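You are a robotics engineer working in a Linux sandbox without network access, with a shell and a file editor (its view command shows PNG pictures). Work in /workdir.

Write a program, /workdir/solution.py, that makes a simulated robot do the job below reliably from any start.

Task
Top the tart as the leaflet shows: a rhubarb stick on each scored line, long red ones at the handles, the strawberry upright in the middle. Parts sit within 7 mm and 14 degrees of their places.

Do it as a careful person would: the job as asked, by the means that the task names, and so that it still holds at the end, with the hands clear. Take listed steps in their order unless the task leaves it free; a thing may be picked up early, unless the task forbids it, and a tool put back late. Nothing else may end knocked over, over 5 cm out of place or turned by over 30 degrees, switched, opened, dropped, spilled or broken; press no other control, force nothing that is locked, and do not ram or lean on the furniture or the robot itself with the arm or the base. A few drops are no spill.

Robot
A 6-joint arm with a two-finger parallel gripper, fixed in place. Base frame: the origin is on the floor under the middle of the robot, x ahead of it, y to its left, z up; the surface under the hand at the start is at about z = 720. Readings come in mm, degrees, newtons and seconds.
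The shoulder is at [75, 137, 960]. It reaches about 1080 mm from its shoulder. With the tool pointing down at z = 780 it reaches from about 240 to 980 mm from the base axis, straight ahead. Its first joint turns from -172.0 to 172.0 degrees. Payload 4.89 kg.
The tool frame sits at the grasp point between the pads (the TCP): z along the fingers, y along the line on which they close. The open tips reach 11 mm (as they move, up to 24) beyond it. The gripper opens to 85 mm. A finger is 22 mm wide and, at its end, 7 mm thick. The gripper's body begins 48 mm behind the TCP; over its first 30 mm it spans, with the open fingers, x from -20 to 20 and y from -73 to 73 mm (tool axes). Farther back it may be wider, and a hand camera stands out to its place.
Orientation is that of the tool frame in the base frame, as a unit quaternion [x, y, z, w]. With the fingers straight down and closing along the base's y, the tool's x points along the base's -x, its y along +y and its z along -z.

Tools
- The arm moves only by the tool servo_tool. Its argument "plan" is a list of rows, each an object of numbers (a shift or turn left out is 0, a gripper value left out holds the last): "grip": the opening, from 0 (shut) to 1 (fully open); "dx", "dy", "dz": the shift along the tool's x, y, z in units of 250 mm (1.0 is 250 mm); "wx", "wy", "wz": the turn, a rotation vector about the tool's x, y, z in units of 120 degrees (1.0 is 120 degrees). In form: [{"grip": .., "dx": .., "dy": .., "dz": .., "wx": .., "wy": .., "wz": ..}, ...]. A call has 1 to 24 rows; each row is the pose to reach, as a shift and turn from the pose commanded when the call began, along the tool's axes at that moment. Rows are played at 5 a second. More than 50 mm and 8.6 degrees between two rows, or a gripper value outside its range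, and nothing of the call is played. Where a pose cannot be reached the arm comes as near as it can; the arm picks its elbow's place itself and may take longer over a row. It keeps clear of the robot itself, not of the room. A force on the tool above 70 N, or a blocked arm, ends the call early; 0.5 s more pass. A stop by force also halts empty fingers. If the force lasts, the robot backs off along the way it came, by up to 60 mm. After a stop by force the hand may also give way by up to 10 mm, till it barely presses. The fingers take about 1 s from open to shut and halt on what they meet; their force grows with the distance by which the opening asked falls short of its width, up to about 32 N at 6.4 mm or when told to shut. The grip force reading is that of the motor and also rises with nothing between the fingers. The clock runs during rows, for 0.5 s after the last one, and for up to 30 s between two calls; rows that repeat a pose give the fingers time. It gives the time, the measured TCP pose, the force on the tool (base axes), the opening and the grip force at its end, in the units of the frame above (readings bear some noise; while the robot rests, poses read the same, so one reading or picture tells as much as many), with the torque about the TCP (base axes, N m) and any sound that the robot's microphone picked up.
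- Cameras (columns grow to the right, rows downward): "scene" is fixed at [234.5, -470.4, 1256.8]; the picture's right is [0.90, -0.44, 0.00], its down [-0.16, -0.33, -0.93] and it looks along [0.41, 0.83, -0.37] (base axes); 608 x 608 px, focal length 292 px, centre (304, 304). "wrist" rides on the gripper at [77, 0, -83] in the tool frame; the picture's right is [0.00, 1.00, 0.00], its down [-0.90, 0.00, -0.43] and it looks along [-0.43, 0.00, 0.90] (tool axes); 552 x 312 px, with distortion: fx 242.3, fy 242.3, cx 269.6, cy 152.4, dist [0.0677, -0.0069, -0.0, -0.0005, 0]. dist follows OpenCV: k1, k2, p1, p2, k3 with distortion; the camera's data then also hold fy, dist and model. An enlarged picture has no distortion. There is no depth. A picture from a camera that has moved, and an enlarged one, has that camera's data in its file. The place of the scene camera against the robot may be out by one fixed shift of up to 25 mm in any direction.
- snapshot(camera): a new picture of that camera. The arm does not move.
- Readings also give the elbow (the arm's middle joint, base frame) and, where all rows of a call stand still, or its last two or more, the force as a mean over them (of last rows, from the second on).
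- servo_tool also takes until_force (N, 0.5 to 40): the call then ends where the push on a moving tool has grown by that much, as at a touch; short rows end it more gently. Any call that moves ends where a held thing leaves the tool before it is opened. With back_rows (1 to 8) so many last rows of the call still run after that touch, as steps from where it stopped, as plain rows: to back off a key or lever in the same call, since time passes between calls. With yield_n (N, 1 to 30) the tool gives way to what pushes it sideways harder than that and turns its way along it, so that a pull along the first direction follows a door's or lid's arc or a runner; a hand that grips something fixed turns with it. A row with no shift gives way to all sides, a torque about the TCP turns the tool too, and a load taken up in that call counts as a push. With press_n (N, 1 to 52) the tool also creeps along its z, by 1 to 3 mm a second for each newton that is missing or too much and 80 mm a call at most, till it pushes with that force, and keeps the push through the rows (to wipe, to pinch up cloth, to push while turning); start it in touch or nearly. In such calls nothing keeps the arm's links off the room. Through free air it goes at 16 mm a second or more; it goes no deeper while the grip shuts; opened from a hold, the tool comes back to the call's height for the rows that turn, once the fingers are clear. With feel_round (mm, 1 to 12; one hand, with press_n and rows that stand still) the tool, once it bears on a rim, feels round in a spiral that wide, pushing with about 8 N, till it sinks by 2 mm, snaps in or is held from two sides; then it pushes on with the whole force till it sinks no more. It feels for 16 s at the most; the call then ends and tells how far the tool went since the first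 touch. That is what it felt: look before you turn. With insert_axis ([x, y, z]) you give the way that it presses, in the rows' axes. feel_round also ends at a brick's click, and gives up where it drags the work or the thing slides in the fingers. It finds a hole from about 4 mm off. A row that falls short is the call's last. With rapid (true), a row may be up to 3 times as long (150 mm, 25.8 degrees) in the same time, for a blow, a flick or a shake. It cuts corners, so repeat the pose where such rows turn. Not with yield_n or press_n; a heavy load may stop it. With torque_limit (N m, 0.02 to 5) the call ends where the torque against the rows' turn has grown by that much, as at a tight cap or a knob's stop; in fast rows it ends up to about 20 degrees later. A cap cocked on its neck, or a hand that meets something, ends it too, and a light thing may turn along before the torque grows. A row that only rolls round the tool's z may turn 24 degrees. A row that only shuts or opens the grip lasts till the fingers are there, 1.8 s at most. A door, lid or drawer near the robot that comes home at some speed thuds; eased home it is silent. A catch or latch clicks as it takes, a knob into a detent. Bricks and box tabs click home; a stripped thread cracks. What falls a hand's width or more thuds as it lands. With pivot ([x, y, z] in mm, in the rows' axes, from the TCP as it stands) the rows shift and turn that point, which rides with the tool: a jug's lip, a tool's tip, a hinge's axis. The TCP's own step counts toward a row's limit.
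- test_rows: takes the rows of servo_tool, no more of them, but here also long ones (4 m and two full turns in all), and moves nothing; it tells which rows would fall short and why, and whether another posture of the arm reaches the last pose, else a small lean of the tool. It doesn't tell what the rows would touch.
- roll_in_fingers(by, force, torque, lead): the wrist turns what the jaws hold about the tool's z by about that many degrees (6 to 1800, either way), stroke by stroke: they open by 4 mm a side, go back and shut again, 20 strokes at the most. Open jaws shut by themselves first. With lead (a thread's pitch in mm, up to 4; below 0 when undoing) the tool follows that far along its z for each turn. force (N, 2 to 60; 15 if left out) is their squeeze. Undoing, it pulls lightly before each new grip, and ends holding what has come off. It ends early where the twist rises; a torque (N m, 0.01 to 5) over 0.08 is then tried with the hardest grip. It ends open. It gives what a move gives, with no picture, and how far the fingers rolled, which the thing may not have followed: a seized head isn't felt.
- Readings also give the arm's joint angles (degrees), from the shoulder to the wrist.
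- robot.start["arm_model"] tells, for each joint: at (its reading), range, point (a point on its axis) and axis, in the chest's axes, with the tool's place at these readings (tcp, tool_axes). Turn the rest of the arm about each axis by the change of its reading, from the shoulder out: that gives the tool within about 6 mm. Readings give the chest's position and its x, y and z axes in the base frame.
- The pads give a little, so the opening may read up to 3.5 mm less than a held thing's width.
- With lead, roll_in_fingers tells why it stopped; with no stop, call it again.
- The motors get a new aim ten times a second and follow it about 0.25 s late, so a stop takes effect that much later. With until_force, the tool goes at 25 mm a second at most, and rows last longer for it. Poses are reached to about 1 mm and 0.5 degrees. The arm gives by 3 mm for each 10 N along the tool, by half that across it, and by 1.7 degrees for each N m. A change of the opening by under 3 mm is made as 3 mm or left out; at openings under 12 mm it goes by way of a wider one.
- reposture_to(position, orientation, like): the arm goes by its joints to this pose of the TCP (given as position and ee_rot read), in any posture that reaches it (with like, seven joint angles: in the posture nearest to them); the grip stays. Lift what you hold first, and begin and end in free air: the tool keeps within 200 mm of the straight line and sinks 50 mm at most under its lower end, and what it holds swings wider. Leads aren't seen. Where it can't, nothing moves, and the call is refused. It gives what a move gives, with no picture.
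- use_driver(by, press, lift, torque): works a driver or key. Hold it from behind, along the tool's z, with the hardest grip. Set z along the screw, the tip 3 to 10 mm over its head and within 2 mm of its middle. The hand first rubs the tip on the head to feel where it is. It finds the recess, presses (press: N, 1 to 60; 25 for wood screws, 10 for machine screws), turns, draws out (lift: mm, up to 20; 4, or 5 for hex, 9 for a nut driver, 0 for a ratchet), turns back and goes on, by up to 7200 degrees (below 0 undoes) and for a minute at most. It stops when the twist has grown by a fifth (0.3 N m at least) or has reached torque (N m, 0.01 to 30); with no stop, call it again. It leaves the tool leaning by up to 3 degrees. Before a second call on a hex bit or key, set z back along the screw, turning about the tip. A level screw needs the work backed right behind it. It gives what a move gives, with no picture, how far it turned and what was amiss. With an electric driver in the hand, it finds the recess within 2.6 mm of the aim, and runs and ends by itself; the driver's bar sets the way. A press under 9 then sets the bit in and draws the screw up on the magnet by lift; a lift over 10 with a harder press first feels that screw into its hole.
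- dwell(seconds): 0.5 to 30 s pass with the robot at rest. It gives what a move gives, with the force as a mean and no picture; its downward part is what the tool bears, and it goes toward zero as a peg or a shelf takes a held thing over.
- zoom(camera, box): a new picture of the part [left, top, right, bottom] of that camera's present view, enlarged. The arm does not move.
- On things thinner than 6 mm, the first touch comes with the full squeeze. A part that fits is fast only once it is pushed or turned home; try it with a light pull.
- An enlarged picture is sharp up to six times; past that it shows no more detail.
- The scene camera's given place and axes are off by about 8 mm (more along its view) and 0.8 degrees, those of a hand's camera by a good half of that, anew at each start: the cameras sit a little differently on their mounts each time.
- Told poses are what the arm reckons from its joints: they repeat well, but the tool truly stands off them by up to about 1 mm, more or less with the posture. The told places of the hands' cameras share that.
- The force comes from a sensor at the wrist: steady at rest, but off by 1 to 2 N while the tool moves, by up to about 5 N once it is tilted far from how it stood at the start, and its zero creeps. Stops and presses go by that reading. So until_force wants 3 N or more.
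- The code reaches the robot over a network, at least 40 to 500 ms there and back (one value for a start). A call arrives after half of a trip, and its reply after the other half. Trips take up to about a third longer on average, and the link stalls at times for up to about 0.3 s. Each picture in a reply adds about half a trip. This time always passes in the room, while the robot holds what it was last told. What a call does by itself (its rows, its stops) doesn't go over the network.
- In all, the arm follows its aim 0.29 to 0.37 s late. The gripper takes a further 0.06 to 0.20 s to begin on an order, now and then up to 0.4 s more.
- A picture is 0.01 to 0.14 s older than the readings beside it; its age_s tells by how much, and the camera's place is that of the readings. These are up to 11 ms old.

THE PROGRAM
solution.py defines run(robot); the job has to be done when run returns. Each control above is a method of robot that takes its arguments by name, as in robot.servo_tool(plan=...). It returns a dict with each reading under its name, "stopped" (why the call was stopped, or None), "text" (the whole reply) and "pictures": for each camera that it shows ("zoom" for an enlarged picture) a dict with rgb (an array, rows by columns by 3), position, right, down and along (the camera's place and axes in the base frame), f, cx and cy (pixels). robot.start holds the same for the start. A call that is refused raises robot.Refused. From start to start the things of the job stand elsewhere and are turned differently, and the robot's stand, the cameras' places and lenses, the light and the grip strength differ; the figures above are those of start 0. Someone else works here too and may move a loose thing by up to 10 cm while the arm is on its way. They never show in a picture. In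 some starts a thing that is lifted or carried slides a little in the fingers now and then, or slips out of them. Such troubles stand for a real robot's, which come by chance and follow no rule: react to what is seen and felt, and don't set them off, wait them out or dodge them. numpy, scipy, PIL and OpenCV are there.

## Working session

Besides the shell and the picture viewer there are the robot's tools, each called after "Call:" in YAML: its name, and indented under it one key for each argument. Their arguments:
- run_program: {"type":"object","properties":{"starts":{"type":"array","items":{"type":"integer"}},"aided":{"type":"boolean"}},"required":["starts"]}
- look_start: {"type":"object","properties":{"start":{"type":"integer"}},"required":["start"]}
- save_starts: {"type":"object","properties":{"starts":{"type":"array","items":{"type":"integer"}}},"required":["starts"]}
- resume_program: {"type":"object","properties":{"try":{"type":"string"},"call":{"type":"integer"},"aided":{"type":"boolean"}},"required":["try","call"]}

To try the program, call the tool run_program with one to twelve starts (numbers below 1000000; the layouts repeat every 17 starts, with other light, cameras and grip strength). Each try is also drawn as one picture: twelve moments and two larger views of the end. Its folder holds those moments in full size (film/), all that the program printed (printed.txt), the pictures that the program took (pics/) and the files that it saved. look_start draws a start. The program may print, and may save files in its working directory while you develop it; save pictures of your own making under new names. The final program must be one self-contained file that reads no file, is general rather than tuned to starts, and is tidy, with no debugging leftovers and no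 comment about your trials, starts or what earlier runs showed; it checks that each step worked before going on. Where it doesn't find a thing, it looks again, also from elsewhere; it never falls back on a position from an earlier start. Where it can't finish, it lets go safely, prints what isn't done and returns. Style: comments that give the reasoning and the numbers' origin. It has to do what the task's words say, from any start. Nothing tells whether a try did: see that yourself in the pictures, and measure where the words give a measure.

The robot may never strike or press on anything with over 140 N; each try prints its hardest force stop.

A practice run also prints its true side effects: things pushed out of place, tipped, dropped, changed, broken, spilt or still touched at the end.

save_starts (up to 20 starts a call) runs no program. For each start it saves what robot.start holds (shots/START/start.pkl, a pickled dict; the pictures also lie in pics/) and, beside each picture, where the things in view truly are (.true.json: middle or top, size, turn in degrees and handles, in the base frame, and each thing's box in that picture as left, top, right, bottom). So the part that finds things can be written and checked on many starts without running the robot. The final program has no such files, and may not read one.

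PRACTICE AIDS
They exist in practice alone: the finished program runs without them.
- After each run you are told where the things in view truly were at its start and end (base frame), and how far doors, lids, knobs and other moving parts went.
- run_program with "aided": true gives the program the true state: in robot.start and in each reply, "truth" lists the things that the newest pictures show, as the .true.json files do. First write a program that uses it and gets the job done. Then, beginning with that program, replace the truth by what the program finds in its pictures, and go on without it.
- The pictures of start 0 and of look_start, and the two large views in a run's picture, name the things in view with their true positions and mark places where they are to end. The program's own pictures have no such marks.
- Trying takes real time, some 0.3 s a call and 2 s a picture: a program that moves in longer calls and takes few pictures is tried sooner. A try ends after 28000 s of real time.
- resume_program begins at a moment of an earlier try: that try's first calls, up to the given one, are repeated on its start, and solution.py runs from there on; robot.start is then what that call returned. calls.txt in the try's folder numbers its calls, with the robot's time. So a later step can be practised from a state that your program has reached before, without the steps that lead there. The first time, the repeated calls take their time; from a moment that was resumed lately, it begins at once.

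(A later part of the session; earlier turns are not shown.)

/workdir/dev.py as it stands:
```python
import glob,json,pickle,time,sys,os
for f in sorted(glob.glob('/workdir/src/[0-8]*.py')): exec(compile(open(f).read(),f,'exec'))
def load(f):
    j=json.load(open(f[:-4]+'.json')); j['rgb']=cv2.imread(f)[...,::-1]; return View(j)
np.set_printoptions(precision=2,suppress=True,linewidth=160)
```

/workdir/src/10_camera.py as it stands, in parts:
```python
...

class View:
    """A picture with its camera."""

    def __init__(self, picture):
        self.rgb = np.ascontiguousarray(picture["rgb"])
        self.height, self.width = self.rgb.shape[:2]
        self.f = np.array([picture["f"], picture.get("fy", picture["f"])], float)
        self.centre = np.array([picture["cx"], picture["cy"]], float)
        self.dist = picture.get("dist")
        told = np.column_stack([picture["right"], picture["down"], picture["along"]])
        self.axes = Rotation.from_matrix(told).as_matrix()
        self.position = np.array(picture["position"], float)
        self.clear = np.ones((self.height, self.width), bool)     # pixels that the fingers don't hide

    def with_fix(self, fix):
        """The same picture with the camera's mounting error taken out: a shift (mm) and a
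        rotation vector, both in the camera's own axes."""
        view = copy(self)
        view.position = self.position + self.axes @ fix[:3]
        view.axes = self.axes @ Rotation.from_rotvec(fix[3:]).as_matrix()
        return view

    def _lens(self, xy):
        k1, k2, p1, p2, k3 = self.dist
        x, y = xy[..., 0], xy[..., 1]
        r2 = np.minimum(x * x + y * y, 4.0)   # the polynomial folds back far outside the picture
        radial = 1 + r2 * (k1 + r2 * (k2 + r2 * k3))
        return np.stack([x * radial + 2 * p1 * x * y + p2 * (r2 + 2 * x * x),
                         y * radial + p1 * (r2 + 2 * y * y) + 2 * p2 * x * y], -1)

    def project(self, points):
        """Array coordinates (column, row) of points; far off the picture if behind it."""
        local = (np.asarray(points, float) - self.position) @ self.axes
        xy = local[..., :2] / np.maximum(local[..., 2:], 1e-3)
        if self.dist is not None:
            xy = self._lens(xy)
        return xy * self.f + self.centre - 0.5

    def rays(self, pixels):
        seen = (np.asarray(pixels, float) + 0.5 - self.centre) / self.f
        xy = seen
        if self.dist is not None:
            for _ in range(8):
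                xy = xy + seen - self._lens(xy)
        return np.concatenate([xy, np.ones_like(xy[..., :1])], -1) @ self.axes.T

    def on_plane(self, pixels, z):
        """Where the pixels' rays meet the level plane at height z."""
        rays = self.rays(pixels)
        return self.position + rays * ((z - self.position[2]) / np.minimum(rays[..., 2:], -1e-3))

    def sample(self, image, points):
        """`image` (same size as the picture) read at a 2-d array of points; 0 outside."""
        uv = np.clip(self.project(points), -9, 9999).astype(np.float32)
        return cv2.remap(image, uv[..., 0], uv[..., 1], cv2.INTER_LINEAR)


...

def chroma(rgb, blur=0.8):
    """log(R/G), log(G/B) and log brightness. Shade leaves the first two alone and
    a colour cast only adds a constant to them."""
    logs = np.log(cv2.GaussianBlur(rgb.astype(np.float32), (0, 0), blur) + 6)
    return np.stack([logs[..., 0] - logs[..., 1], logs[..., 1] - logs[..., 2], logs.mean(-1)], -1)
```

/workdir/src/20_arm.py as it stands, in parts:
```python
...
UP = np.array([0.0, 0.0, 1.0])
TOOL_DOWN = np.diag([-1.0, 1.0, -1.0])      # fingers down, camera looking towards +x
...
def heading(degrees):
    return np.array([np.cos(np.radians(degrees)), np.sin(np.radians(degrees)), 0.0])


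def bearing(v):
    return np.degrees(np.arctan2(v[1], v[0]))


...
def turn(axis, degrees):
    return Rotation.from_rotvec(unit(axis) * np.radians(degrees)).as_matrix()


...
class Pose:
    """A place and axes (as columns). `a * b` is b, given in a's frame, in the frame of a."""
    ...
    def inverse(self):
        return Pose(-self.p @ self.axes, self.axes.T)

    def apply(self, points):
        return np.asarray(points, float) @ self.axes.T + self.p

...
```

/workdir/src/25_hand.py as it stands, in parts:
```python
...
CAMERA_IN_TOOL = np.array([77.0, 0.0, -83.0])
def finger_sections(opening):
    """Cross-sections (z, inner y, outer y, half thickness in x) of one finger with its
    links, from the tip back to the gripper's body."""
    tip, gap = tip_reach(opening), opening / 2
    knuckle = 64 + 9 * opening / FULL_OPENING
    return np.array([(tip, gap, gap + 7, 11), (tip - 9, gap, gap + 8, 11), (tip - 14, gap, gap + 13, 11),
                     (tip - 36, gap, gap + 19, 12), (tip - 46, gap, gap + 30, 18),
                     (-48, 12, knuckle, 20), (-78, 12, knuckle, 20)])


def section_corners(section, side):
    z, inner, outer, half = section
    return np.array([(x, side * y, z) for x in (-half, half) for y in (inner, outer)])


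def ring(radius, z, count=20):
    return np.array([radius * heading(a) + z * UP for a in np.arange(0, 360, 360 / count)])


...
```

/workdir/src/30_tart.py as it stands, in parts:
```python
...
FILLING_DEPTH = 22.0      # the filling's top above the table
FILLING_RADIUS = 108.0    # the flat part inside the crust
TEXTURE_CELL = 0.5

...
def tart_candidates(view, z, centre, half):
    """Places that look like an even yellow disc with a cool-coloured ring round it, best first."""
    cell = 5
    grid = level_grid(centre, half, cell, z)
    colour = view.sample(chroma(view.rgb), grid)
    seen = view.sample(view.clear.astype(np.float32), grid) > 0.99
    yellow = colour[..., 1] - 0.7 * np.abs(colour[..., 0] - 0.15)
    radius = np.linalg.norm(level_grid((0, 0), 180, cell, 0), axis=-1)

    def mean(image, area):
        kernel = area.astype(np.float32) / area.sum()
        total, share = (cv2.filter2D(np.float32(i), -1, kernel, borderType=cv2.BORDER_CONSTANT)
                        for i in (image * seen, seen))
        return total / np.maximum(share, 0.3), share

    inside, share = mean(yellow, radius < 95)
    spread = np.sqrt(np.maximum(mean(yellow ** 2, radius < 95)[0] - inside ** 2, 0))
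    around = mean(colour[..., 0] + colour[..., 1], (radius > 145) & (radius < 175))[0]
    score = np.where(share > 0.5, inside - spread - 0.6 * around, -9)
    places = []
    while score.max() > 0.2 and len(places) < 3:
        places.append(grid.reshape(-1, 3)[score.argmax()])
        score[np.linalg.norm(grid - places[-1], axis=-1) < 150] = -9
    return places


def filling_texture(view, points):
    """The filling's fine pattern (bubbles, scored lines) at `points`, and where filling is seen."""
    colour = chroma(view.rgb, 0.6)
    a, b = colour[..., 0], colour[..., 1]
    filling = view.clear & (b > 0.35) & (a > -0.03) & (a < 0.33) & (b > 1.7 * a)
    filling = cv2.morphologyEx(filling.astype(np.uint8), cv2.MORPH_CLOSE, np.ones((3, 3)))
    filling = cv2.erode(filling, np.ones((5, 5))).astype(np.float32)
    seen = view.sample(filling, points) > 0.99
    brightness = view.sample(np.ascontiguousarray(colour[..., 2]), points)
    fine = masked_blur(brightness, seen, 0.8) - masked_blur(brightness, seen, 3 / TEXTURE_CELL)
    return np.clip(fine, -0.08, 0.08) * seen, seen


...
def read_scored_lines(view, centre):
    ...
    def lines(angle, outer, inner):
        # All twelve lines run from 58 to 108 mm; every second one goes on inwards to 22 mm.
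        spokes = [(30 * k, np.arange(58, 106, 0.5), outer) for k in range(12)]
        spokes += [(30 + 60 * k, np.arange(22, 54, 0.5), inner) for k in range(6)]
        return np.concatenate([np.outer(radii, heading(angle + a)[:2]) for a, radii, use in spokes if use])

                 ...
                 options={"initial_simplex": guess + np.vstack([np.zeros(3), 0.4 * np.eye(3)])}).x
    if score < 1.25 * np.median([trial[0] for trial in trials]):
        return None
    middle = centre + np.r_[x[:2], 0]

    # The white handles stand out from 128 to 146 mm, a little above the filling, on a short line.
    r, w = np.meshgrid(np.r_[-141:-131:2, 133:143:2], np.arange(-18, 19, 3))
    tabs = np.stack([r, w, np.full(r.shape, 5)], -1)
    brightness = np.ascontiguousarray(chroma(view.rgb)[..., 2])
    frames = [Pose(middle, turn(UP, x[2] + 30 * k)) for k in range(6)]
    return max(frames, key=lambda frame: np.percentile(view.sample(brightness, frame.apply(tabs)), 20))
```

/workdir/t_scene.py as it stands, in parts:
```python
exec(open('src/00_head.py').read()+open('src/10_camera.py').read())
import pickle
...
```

View /workdir/tmp/a.png

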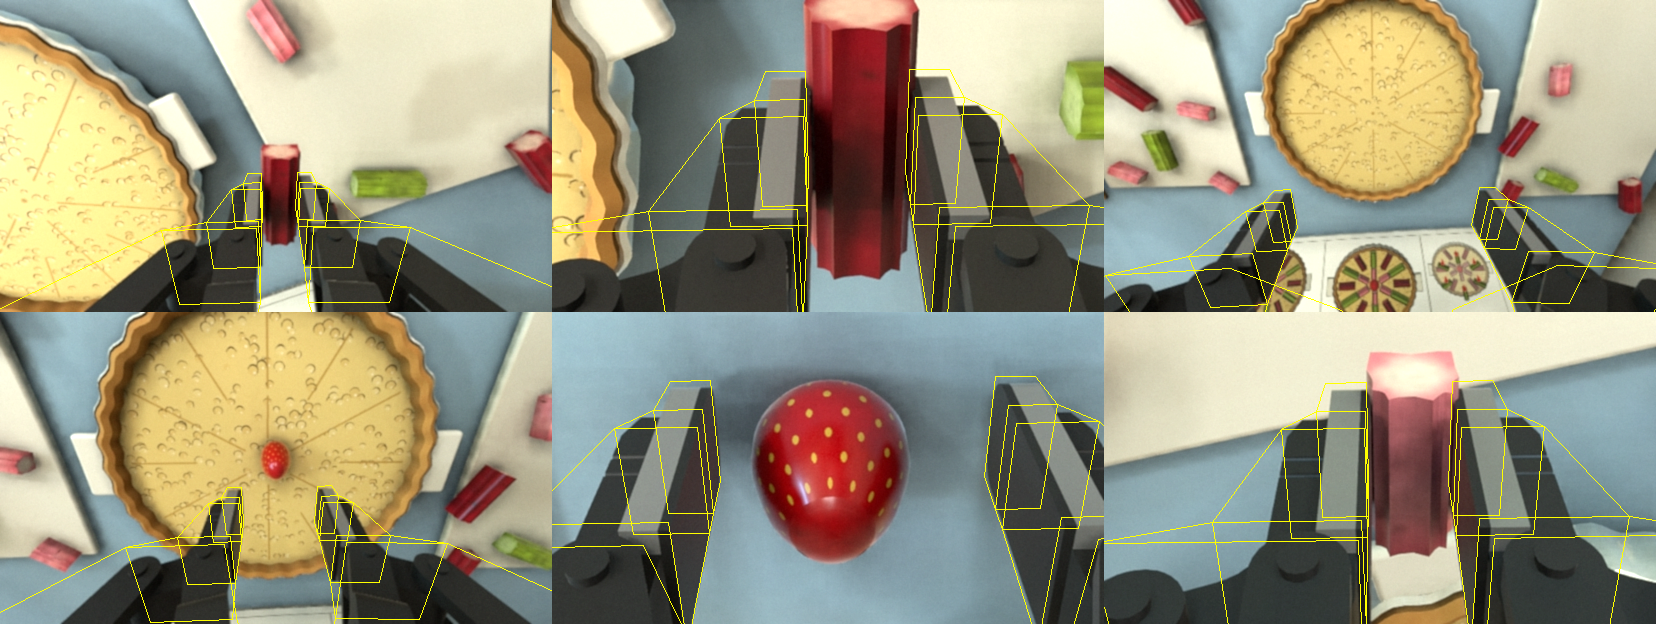

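```bash
cd /workdir; python3 - <<'E'
s=open('src/25_hand.py').read()
s=s.replace('''(tip - 36, gap, gap + 19, 12), (tip - 46, gap, gap + 30, 18),
                     (-48, 12, knuckle, 20), (-78, 12, knuckle, 20)])''','''(tip - 38, gap, gap + 16, 12), (tip - 50, gap, gap + 31, 17),
                     (-48, 0.8 * gap, knuckle, 20), (-78, 0, knuckle, 20)])''')
s+='''

def finger_hulls(pose, opening):
    """The corners of the convex pieces of both fingers, as far as the camera sees them."""
    sections = finger_sections(opening)
    return [pose.apply(np.vstack([section_corners(a, side), section_corners(b, side)]))
            for a, b in zip(sections, sections[1:-1]) for side in (1, -1)]
'''
open('src/25_hand.py','w').write(s)
s=open('src/10_camera.py').read()
i=s.index('class View:'); j=s.index('    def _lens')
s=s[:i]+'''class View:
    """A picture with its camera.

    `fingers` are the convex pieces of the hand that stand in the picture. `fix` is the
    camera's mounting error, a shift (mm) and a rotation vector in its own axes, and `cast`
    its colour cast; both are measured once the tart has been found."""

    def __init__(self, picture, fingers=(), fix=None, cast=(0, 0)):
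        self.picture, self.fingers, self.fix, self.cast = picture, fingers, fix, cast
        self.rgb = np.ascontiguousarray(picture["rgb"])
        self.height, self.width = self.rgb.shape[:2]
        self.f = np.array([picture["f"], picture.get("fy", picture["f"])], float)
        self.centre = np.array([picture["cx"], picture["cy"]], float)
        self.dist = picture.get("dist")
        told = np.column_stack([picture["right"], picture["down"], picture["along"]])
        self.axes = Rotation.from_matrix(told).as_matrix()
        self.position = np.array(picture["position"], float)
        if fix is not None:
            self.position = self.position + self.axes @ fix[:3]
            self.axes = self.axes @ Rotation.from_rotvec(fix[3:]).as_matrix()

    def corrected(self, fix, cast=(0, 0)):
        return View(self.picture, self.fingers, fix, cast)

    @cached_property
    def colour(self):
        """log(R/G), log(G/B) and log brightness. Shade leaves the first two alone and a
        colour cast only adds a constant to them."""
        logs = np.log(cv2.GaussianBlur(self.rgb.astype(np.float32), (0, 0), 0.7) + 6)
        return (logs[..., 0] - logs[..., 1] - np.float32(self.cast[0]),
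                logs[..., 1] - logs[..., 2] - np.float32(self.cast[1]), logs.mean(-1))

    @cached_property
    def clear(self):
        """The pixels that the fingers don't hide. They are some 100 mm from the lens, and
        may seem 8 mm off their place until the mounting error is known."""
        hidden = np.zeros((self.height, self.width), np.uint8)
        margin = int((8 if self.fix is None else 1.2) * self.f[0] / 100) + 1
        for corners in self.fingers:
            hull = cv2.convexHull(np.round(self.project(corners)).astype(np.int32))
            cv2.fillConvexPoly(hidden, hull, 1)
            cv2.polylines(hidden, [hull], True, 1, 2 * margin)
        return hidden == 0

'''+s[j:]
s=s.replace("return cv2.remap(image, uv","return cv2.remap(np.asarray(image, np.float32), uv")
s=s[:s.index("\n\ndef chroma")]+'''
    
def disc(radius):
    steps = np.arange(-int(radius), int(radius) + 1)
    return (np.hypot(*np.meshgrid(steps, steps)) <= radius + 0.25).astype(np.uint8)
'''.replace("    \n","\n")
open('src/10_camera.py','w').write(s)
s=open('src/30_tart.py').read()
s=s.replace('''    colour = view.sample(chroma(view.rgb), grid)
    seen = view.sample(view.clear.astype(np.float32), grid) > 0.99
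    yellow = colour[..., 1] - 0.7 * np.abs(colour[..., 0] - 0.15)
''','''    a, b = view.sample(view.colour[0], grid), view.sample(view.colour[1], grid)
    seen = view.sample(view.clear, grid) > 0.99
    yellow = b - 0.7 * np.abs(a - FILLING_COLOUR[0])
''').replace("mean(colour[..., 0] + colour[..., 1], ","mean(a + b, ").replace('''    colour = chroma(view.rgb, 0.6)
    a, b = colour[..., 0], colour[..., 1]
''','''    a, b, brightness = view.colour
''').replace("np.ones((5, 5))).astype(np.float32)","np.ones((5, 5)))").replace("view.sample(np.ascontiguousarray(colour[..., 2]), points)","view.sample(brightness, points)").replace("with_fix","corrected").replace('''    brightness = np.ascontiguousarray(chroma(view.rgb)[..., 2])
''','').replace("view.sample(brightness, frame","view.sample(view.colour[2], frame").replace('''FILLING_RADIUS = 108.0    # the flat part inside the crust
''','''FILLING_COLOUR = (0.16, 0.50)
CRUST_RADII, CRUST_HEIGHT = (111.0, 129.0), 12.0       # height above the filling
''').replace("np.arange(22, 54, 0.5)","np.arange(22, 52, 0.5)").replace("from 58 to 108 mm; every second one goes on inwards to 22 mm.","from 57.5 to 107.5 mm; every second one has an inner line, 21 to 53 mm.")
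open('src/30_tart.py','w').write(s)
E
cat > src/40_parts.py <<'E'
# --------------------------------------------------------------------------- the parts

def stick_corners(length, width):
    """A prism along x: flat underside, widest half way up, ribbed back."""
    half_section = [(0.94, -7.85), (1.0, -0.6), (0.835, 5.2), (0.45, 7.85)]
    return np.array([(end * length / 2, side * y * width / 2, z)
                     for end in (1, -1) for side in (1, -1) for y, z in half_section])


def berry_corners():
    """It stands on its cut end, tip up."""
    profile = [(8.5, 0), (11.8, 2.6), (13.2, 6), (13.5, 9.5), (12.7, 14.5), (10.6, 20), (7.2, 26), (4.2, 28.3), (1, 29)]
    return np.vstack([ring(radius, z - 14.5, 24) for radius, z in profile])


CORNERS = {"strawberry": berry_corners(), "pink": stick_corners(32, 15.6),
           "red": stick_corners(50, 18.5), "green": stick_corners(50, 18.5)}
SIZE = {kind: np.ptp(corners, axis=0) for kind, corners in CORNERS.items()}


class Part:
    """A stick or the strawberry. Its frame lies in its middle, x along a stick, z up."""

    def __init__(self, kind, pose, quality=0.0):
        self.kind, self.pose, self.quality = kind, pose, quality
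        self.placed = False
        self.failures = 0

    @property
    def corners(self):
        return self.pose.apply(CORNERS[self.kind])


def redness(view):
    # Table, boards, wood and pastry all lie near a = b / 2; pink reads 0.45, red 1.2.
    return view.colour[0] - 0.5 * view.colour[1]


def skin(view, kind):
    """Positive on the skin of that kind of part; zero about half way through its blurred edge."""
    a, b, _ = view.colour
    if kind == "green":
        return np.minimum(b - 2.2 * a - 0.62, 2 * (b - 0.38))
    return redness(view) - (0.22 if kind == "pink" else 0.33)


def silhouette(view, kind, pose):
    """The corners on the part's outline in the picture, in order: in space and as pixels."""
    corners = pose.apply(CORNERS[kind])
    pixels = view.project(corners)
    order = cv2.convexHull(pixels.astype(np.float32), returnPoints=False).ravel()
    return corners[order], pixels[order]


def in_full_view(view, kind, pose):
    pixels = np.round(silhouette(view, kind, pose)[1]).astype(int)
    if pixels.min() < 2 or (pixels >= [view.width - 2, view.height - 2]).any():
        return False
    return view.clear[pixels[:, 1], pixels[:, 0]].mean() > 0.8


def best_template(view, mask, kind, point, reach):
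    """The level pose within `reach` mm of `point` whose silhouette covers most of `mask`
    and has least of it in a 3 mm band around. Returns (score, pose)."""
    scale = view.f[0] / max((point - view.position) @ view.axes[:, 2], 30)     # pixels per mm
    shrink = 1.2 / scale
    half, slack = 52, int(1.2 * reach)
    corner = view.project(point) * shrink - half
    to_window = np.float32([[shrink, 0, slack - corner[0]], [0, shrink, slack - corner[1]]])
    window = cv2.warpAffine(mask.astype(np.float32), to_window, (2 * (half + slack),) * 2)
    best = (-1.0, None)
    for yaw in [0] if kind == "strawberry" else range(0, 180, 12):
        pose = Pose(point, turn(UP, yaw))
        inside = np.zeros((2 * half, 2 * half), np.uint8)
        outline = (silhouette(view, kind, pose)[1] * shrink - corner) * 16
        cv2.fillConvexPoly(inside, np.round(outline).astype(np.int32), 1, shift=4)
        band = cv2.dilate(inside, disc(4)) - inside
        template = np.float32(inside / max(inside.sum(), 1) - 0.7 * band / max(band.sum(), 1))
        _, score, _, place = cv2.minMaxLoc(cv2.matchTemplate(window, template, cv2.TM_CCORR))
        if score > best[0]:
            pixel = view.project(point) + (np.array(place) - slack) / shrink
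            best = (score, Pose(view.on_plane(pixel, point[2]), pose.axes))
    return best


def spot_parts(view, level):
    """Rough poses of the parts in a picture. `level(point)` is the height of what they lie on."""
    found = []
    for kinds in (("pink", "red", "strawberry"), ("green",)):
        mask = (skin(view, kinds[0]) > 0).astype(np.uint8)
        mask = cv2.morphologyEx(mask, cv2.MORPH_CLOSE, disc(1))
        left = mask.copy()
        for _ in range(40):
            # Start from the thickest spot left, so that parts that touch are taken one by one.
            depth = cv2.distanceTransform(left, cv2.DIST_L2, 3)
            _, thickest, _, pixel = cv2.minMaxLoc(depth)
            if thickest < 2.5:
                break
            point = view.on_plane(pixel, level(view.on_plane(pixel, level(view.position))) + 8)
            scale = view.f[0] / np.linalg.norm(point - view.position)
            core = np.zeros_like(mask)
            cv2.circle(core, pixel, int(thickest) + 1, 1, -1)
            trials = []
            if 3 < thickest / scale < 30:
                pale = np.median(redness(view)[core > 0]) < 0.68
                for kind in kinds:
                    centre = view.on_plane(pixel, point[2] - 8 + SIZE[kind][2] / 2)
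                    score, pose = best_template(view, mask, kind, centre, SIZE[kind][0] / 2 - 4)
                    wrong_shade = kind != "green" and pale != (kind == "pink")
                    trials.append(Part(kind, pose, score - 0.2 * wrong_shade))
            part = max(trials, key=lambda trial: trial.quality, default=None)
            left[core > 0] = 0
            if part and part.quality > 0.45:
                outline = np.round(silhouette(view, part.kind, part.pose)[1]).astype(np.int32)
                cv2.fillConvexPoly(left, outline, 0)
                cv2.polylines(left, [outline], True, 0, int(5 * scale) + 1)
                twin = any(np.linalg.norm(other.pose.p - part.pose.p) < 10 for other in found)
                if not twin and in_full_view(view, part.kind, part.pose):
                    found.append(part)
    return found


def outline_gaps(view, image, kind, pose, reach):
    """For points all round the model's outline: the point, the outward normal, and how far
    along it (within `reach` mm) the skin ends in the picture; NaN where it doesn't."""
    corners, pixels = silhouette(view, kind, pose)
    ends = np.r_[0, np.cumsum(np.linalg.norm(np.roll(pixels, -1, 0) - pixels, axis=1))]
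    where = np.interp((np.arange(100) + 0.5) / 100 * ends[-1], ends, np.arange(len(ends)))
    edges = (np.roll(corners, -1, 0) - corners)[where.astype(int)]
    points = corners[where.astype(int)] + edges * (where % 1)[:, None]
    normals = np.cross(edges, points - view.position)
    normals *= (np.sign(np.sum(normals * (points - pose.p), 1)) / np.linalg.norm(normals, axis=1))[:, None]
    steps = np.linspace(-reach, reach, 41)
    profile = view.sample(image, points[:, None] + normals[:, None] * steps[:, None])
    inner, outer = profile[:, :-1], profile[:, 1:]
    places = steps[:-1] + (steps[1] - steps[0]) * inner / np.maximum(inner - outer, 1e-6)
    places = np.where((inner > 0) & (outer < 0), places, np.inf)
    gaps = np.take_along_axis(places, np.abs(places).argmin(1)[:, None], 1)[:, 0]
    return points, normals, np.where(np.isfinite(gaps), gaps, np.nan)


def fit_outline(views, kind, start, leeway=(20, 20, 20, 40, 40, 40), frame=np.eye(3)):
    """Moves the part's model until its outline lies on the skin's edge in all views.

    `leeway` is how far it may be off `start`: mm along and degrees about the axes of `frame`.
    Returns the share of the outline that fits, and the pose."""
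    images = []
    for view in views:
        # Highlights and seeds leave holes in the skin, whose edges would draw the outline in.
        image = skin(view, kind)
        images.append(np.where(ndimage.binary_fill_holes(image > 0), np.abs(image) + 1e-4, image))
    prior = np.kron(np.eye(2), frame.T) / np.r_[leeway[:3], np.radians(leeway[3:])][:, None]
    pose = start
    for reach in (7, 7, 5, 5, 3.5, 3.5, 2.5, 2.5, 2, 2, 1.5, 1.5, 1.5, 1.5):
        off = np.r_[pose.p - start.p, Rotation.from_matrix(pose.axes @ start.axes.T).as_rotvec()]
        rows, wanted = [prior], [-prior @ off]
        for view, image in zip(views, images):
            points, normals, gaps = outline_gaps(view, image, kind, pose, reach)
            seen = np.isfinite(gaps)
            weight = 1 / np.hypot(1, gaps[seen] / (0.25 * reach))
            rows.append(weight[:, None] * np.hstack([normals, np.cross(points - pose.p, normals)])[seen])
            wanted.append(weight * gaps[seen])
        step = np.linalg.lstsq(np.vstack(rows), np.concatenate(wanted), rcond=None)[0]
        pose = Pose(pose.p + step[:3], Rotation.from_rotvec(step[3:]).as_matrix() @ pose.axes)
    gaps = np.concatenate([outline_gaps(view, image, kind, pose, 1.5)[2] for view, image in zip(views, images)])
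    return float(np.nansum(np.exp(-0.5 * (gaps / 0.5) ** 2)) / len(gaps)), pose


def fit_part(views, kind, start):
    """As fit_outline, but trying every way up in which the part may lie."""
    score, pose = fit_outline(views, kind, start)
    if kind == "strawberry":
        starts = [np.eye(3)] + [turn(heading(yaw), 105) for yaw in range(0, 360, 60)]
    else:
        level = turn(UP, bearing(pose.axes[:, 0])) if abs(pose.axes[2, 0]) > 0.7 else pose.axes
        starts = [level @ turn([1, 0, 0], roll) for roll in range(0, 360, 45)]
        if score < 0.55:
            starts += [start.axes @ turn([0, 1, 0], pitch) for pitch in (-25, 25, 90)]
    trials = [(score, pose)] + [fit_outline(views, kind, Pose(pose.p, axes)) for axes in starts]
    return sorted(trials, key=lambda trial: -trial[0])
E
cat > t_fit.py <<'E'
exec(open('dev.py').read())
def draw(v,kind,pose,col=(0,255,255),im=None):
    im=v.rgb.copy() if im is None else im
    cv2.polylines(im,[np.round(silhouette(v,kind,pose)[1]*16).astype('i4')],True,col,1,cv2.LINE_AA,4); return im
def desc(p): return f"{p.p} yaw {bearing(p.axes[:,0]):.1f} pitch {np.degrees(np.arcsin(p.axes[2,0])):.1f} roll {np.degrees(np.arctan2(p.axes[2,1],p.axes[2,2])):.0f}"
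if __name__=='__main__':
  out=[]
  fix=np.r_[-4.5,2.6,3.0,np.radians([-.31,-.1,.8])]
  for n,o,k,z in (('037_wrist',18,'red',18.2),('055_zoom',15,'pink',19),('072_zoom',50,'strawberry',12)):
    v=load(f'runs/008_start15/pics/{n}.png')
    Rc=np.array([[0,-.9035,-.4285],[1,0,0],[0,-.4285,.9035]])
    R=v.axes@Rc.T; T=Pose(v.position-R@CAMERA_IN_TOOL,R); v=v.corrected(fix,(-.04,-.02))
    st=T*Pose([0,0,z],TOOL_DOWN)
    t=time.time(); res=fit_part([v],k,st)
    for s,p in res[:4]: print(n,round(s,2),desc(Pose([0,0,0],TOOL_DOWN)*T.inverse()*p))
    print(time.time()-t); out.append(draw(v,k,res[0][1])[:312])
  V=[load(f'runs/008_start15/pics/{n}.png').corrected(fix,(-.04,-.02)) for n in ('068_zoom','072_zoom')]
  res=fit_part(V,'strawberry',Pose([319,-413,734.5],np.eye(3)))
  for s,p in res[:4]: print(round(s,2),desc(p))
  out+=[draw(v,'strawberry',res[0][1])[:312] for v in V]
  v=load('runs/007_start13/pics/006_wrist.png').corrected(np.r_[-2,3.2,-.7,np.radians([.1,.1,.3])]); im=v.rgb.copy(); t=time.time()
  for p in spot_parts(v,lambda p:726): draw(v,p.kind,p.pose,im=im); print(p.kind,round(p.quality,2),desc(p.pose))
  print(time.time()-t); out.append(im)
  cv2.imwrite('tmp/a.png',np.vstack([np.hstack(out[:3]),np.hstack(out[3:])])[...,::-1])
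E
python3 t_fit.py
```

```text
037_wrist 0.72 [  1.74   0.46 -23.17] yaw -0.1 pitch 2.5 roll 1
037_wrist 0.72 [  1.77   0.46 -23.23] yaw -0.1 pitch 2.7 roll 1
037_wrist 0.72 [  1.66   0.53 -23.02] yaw -0.1 pitch 2.2 roll -3
037_wrist 0.7 [ -2.89   0.22 -15.55] yaw 0.9 pitch -10.6 roll -90
0.18123435974121094
055_zoom 0.74 [  2.11   0.79 -21.98] yaw 4.3 pitch 53.7 roll 170
055_zoom 0.72 [  1.25   0.64 -21.92] yaw 0.9 pitch 66.5 roll 87
055_zoom 0.71 [  2.54   0.62 -22.64] yaw -1.5 pitch 3.7 roll -4
055_zoom 0.71 [  2.5    0.62 -22.56] yaw -1.5 pitch 3.4 roll -3
0.15310001373291016
072_zoom 0.92 [  4.51  -4.23 -13.33] yaw 46.6 pitch -5.9 roll 6
072_zoom 0.92 [  4.54  -4.22 -13.36] yaw 0.3 pitch -9.0 roll 0
072_zoom 0.73 [  6.12  -4.22 -14.83] yaw 56.2 pitch -71.2 roll 54
072_zoom 0.73 [  6.22  -4.22 -14.97] yaw 93.3 pitch 14.9 roll 78
0.1247401237487793
0.77 [ 319.41 -419.55  733.66] yaw 3.0 pitch -5.9 roll 7
0.77 [ 319.37 -419.51  733.7 ] yaw -9.5 pitch -6.5 roll 6
0.69 [ 317.44 -417.63  735.53] yaw 6.0 pitch -47.9 roll 42
0.68 [ 317.75 -417.94  735.18] yaw 51.0 pitch 11.9 roll 61
red 0.81 [347.72 910.06 733.85] yaw 12.0 pitch 0.0 roll 0
red 0.83 [592.59 252.85 733.85] yaw 48.0 pitch 0.0 roll 0
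strawberry 0.82 [389.66 367.07 740.5 ] yaw 0.0 pitch 0.0 roll 0
red 0.82 [470.63 341.28 733.85] yaw 156.0 pitch 0.0 roll 0
pink 0.86 [160.3  659.2  733.85] yaw 96.0 pitch 0.0 roll 0
pink 0.88 [251.9  780.24 733.85] yaw 72.0 pitch 0.0 roll 0
pink 0.72 [652.26 401.85 733.85] yaw 12.0 pitch 0.0 roll 0
pink 0.86 [578.2  392.27 733.85] yaw 12.0 pitch 0.0 roll 0
red 0.88 [284.47 719.59 733.85] yaw 48.0 pitch 0.0 roll 0
pink 0.83 [311.52 650.83 733.85] yaw 60.0 pitch 0.0 roll 0
pink 0.73 [746.96 413.19 733.85] yaw 132.0 pitch 0.0 roll 0
pink 0.72 [668.17 405.43 733.85] yaw 12.0 pitch 0.0 roll 0
green 0.87 [118.74 778.19 733.85] yaw 60.0 pitch 0.0 roll 0
green 0.85 [148.8  837.82 733.85] yaw 48.0 pitch 0.0 roll 0
green 0.88 [314.05 826.87 733.85] yaw 36.0 pitch 0.0 roll 0
green 0.75 [544.49 313.57 733.85] yaw 60.0 pitch 0.0 roll 0
green 0.59 [728.94 488.1  733.85] yaw 156.0 pitch 0.0 roll 0
green 0.71 [695.64 335.92 733.85] yaw 132.0 pitch 0.0 roll 0
1.0280768871307373
```

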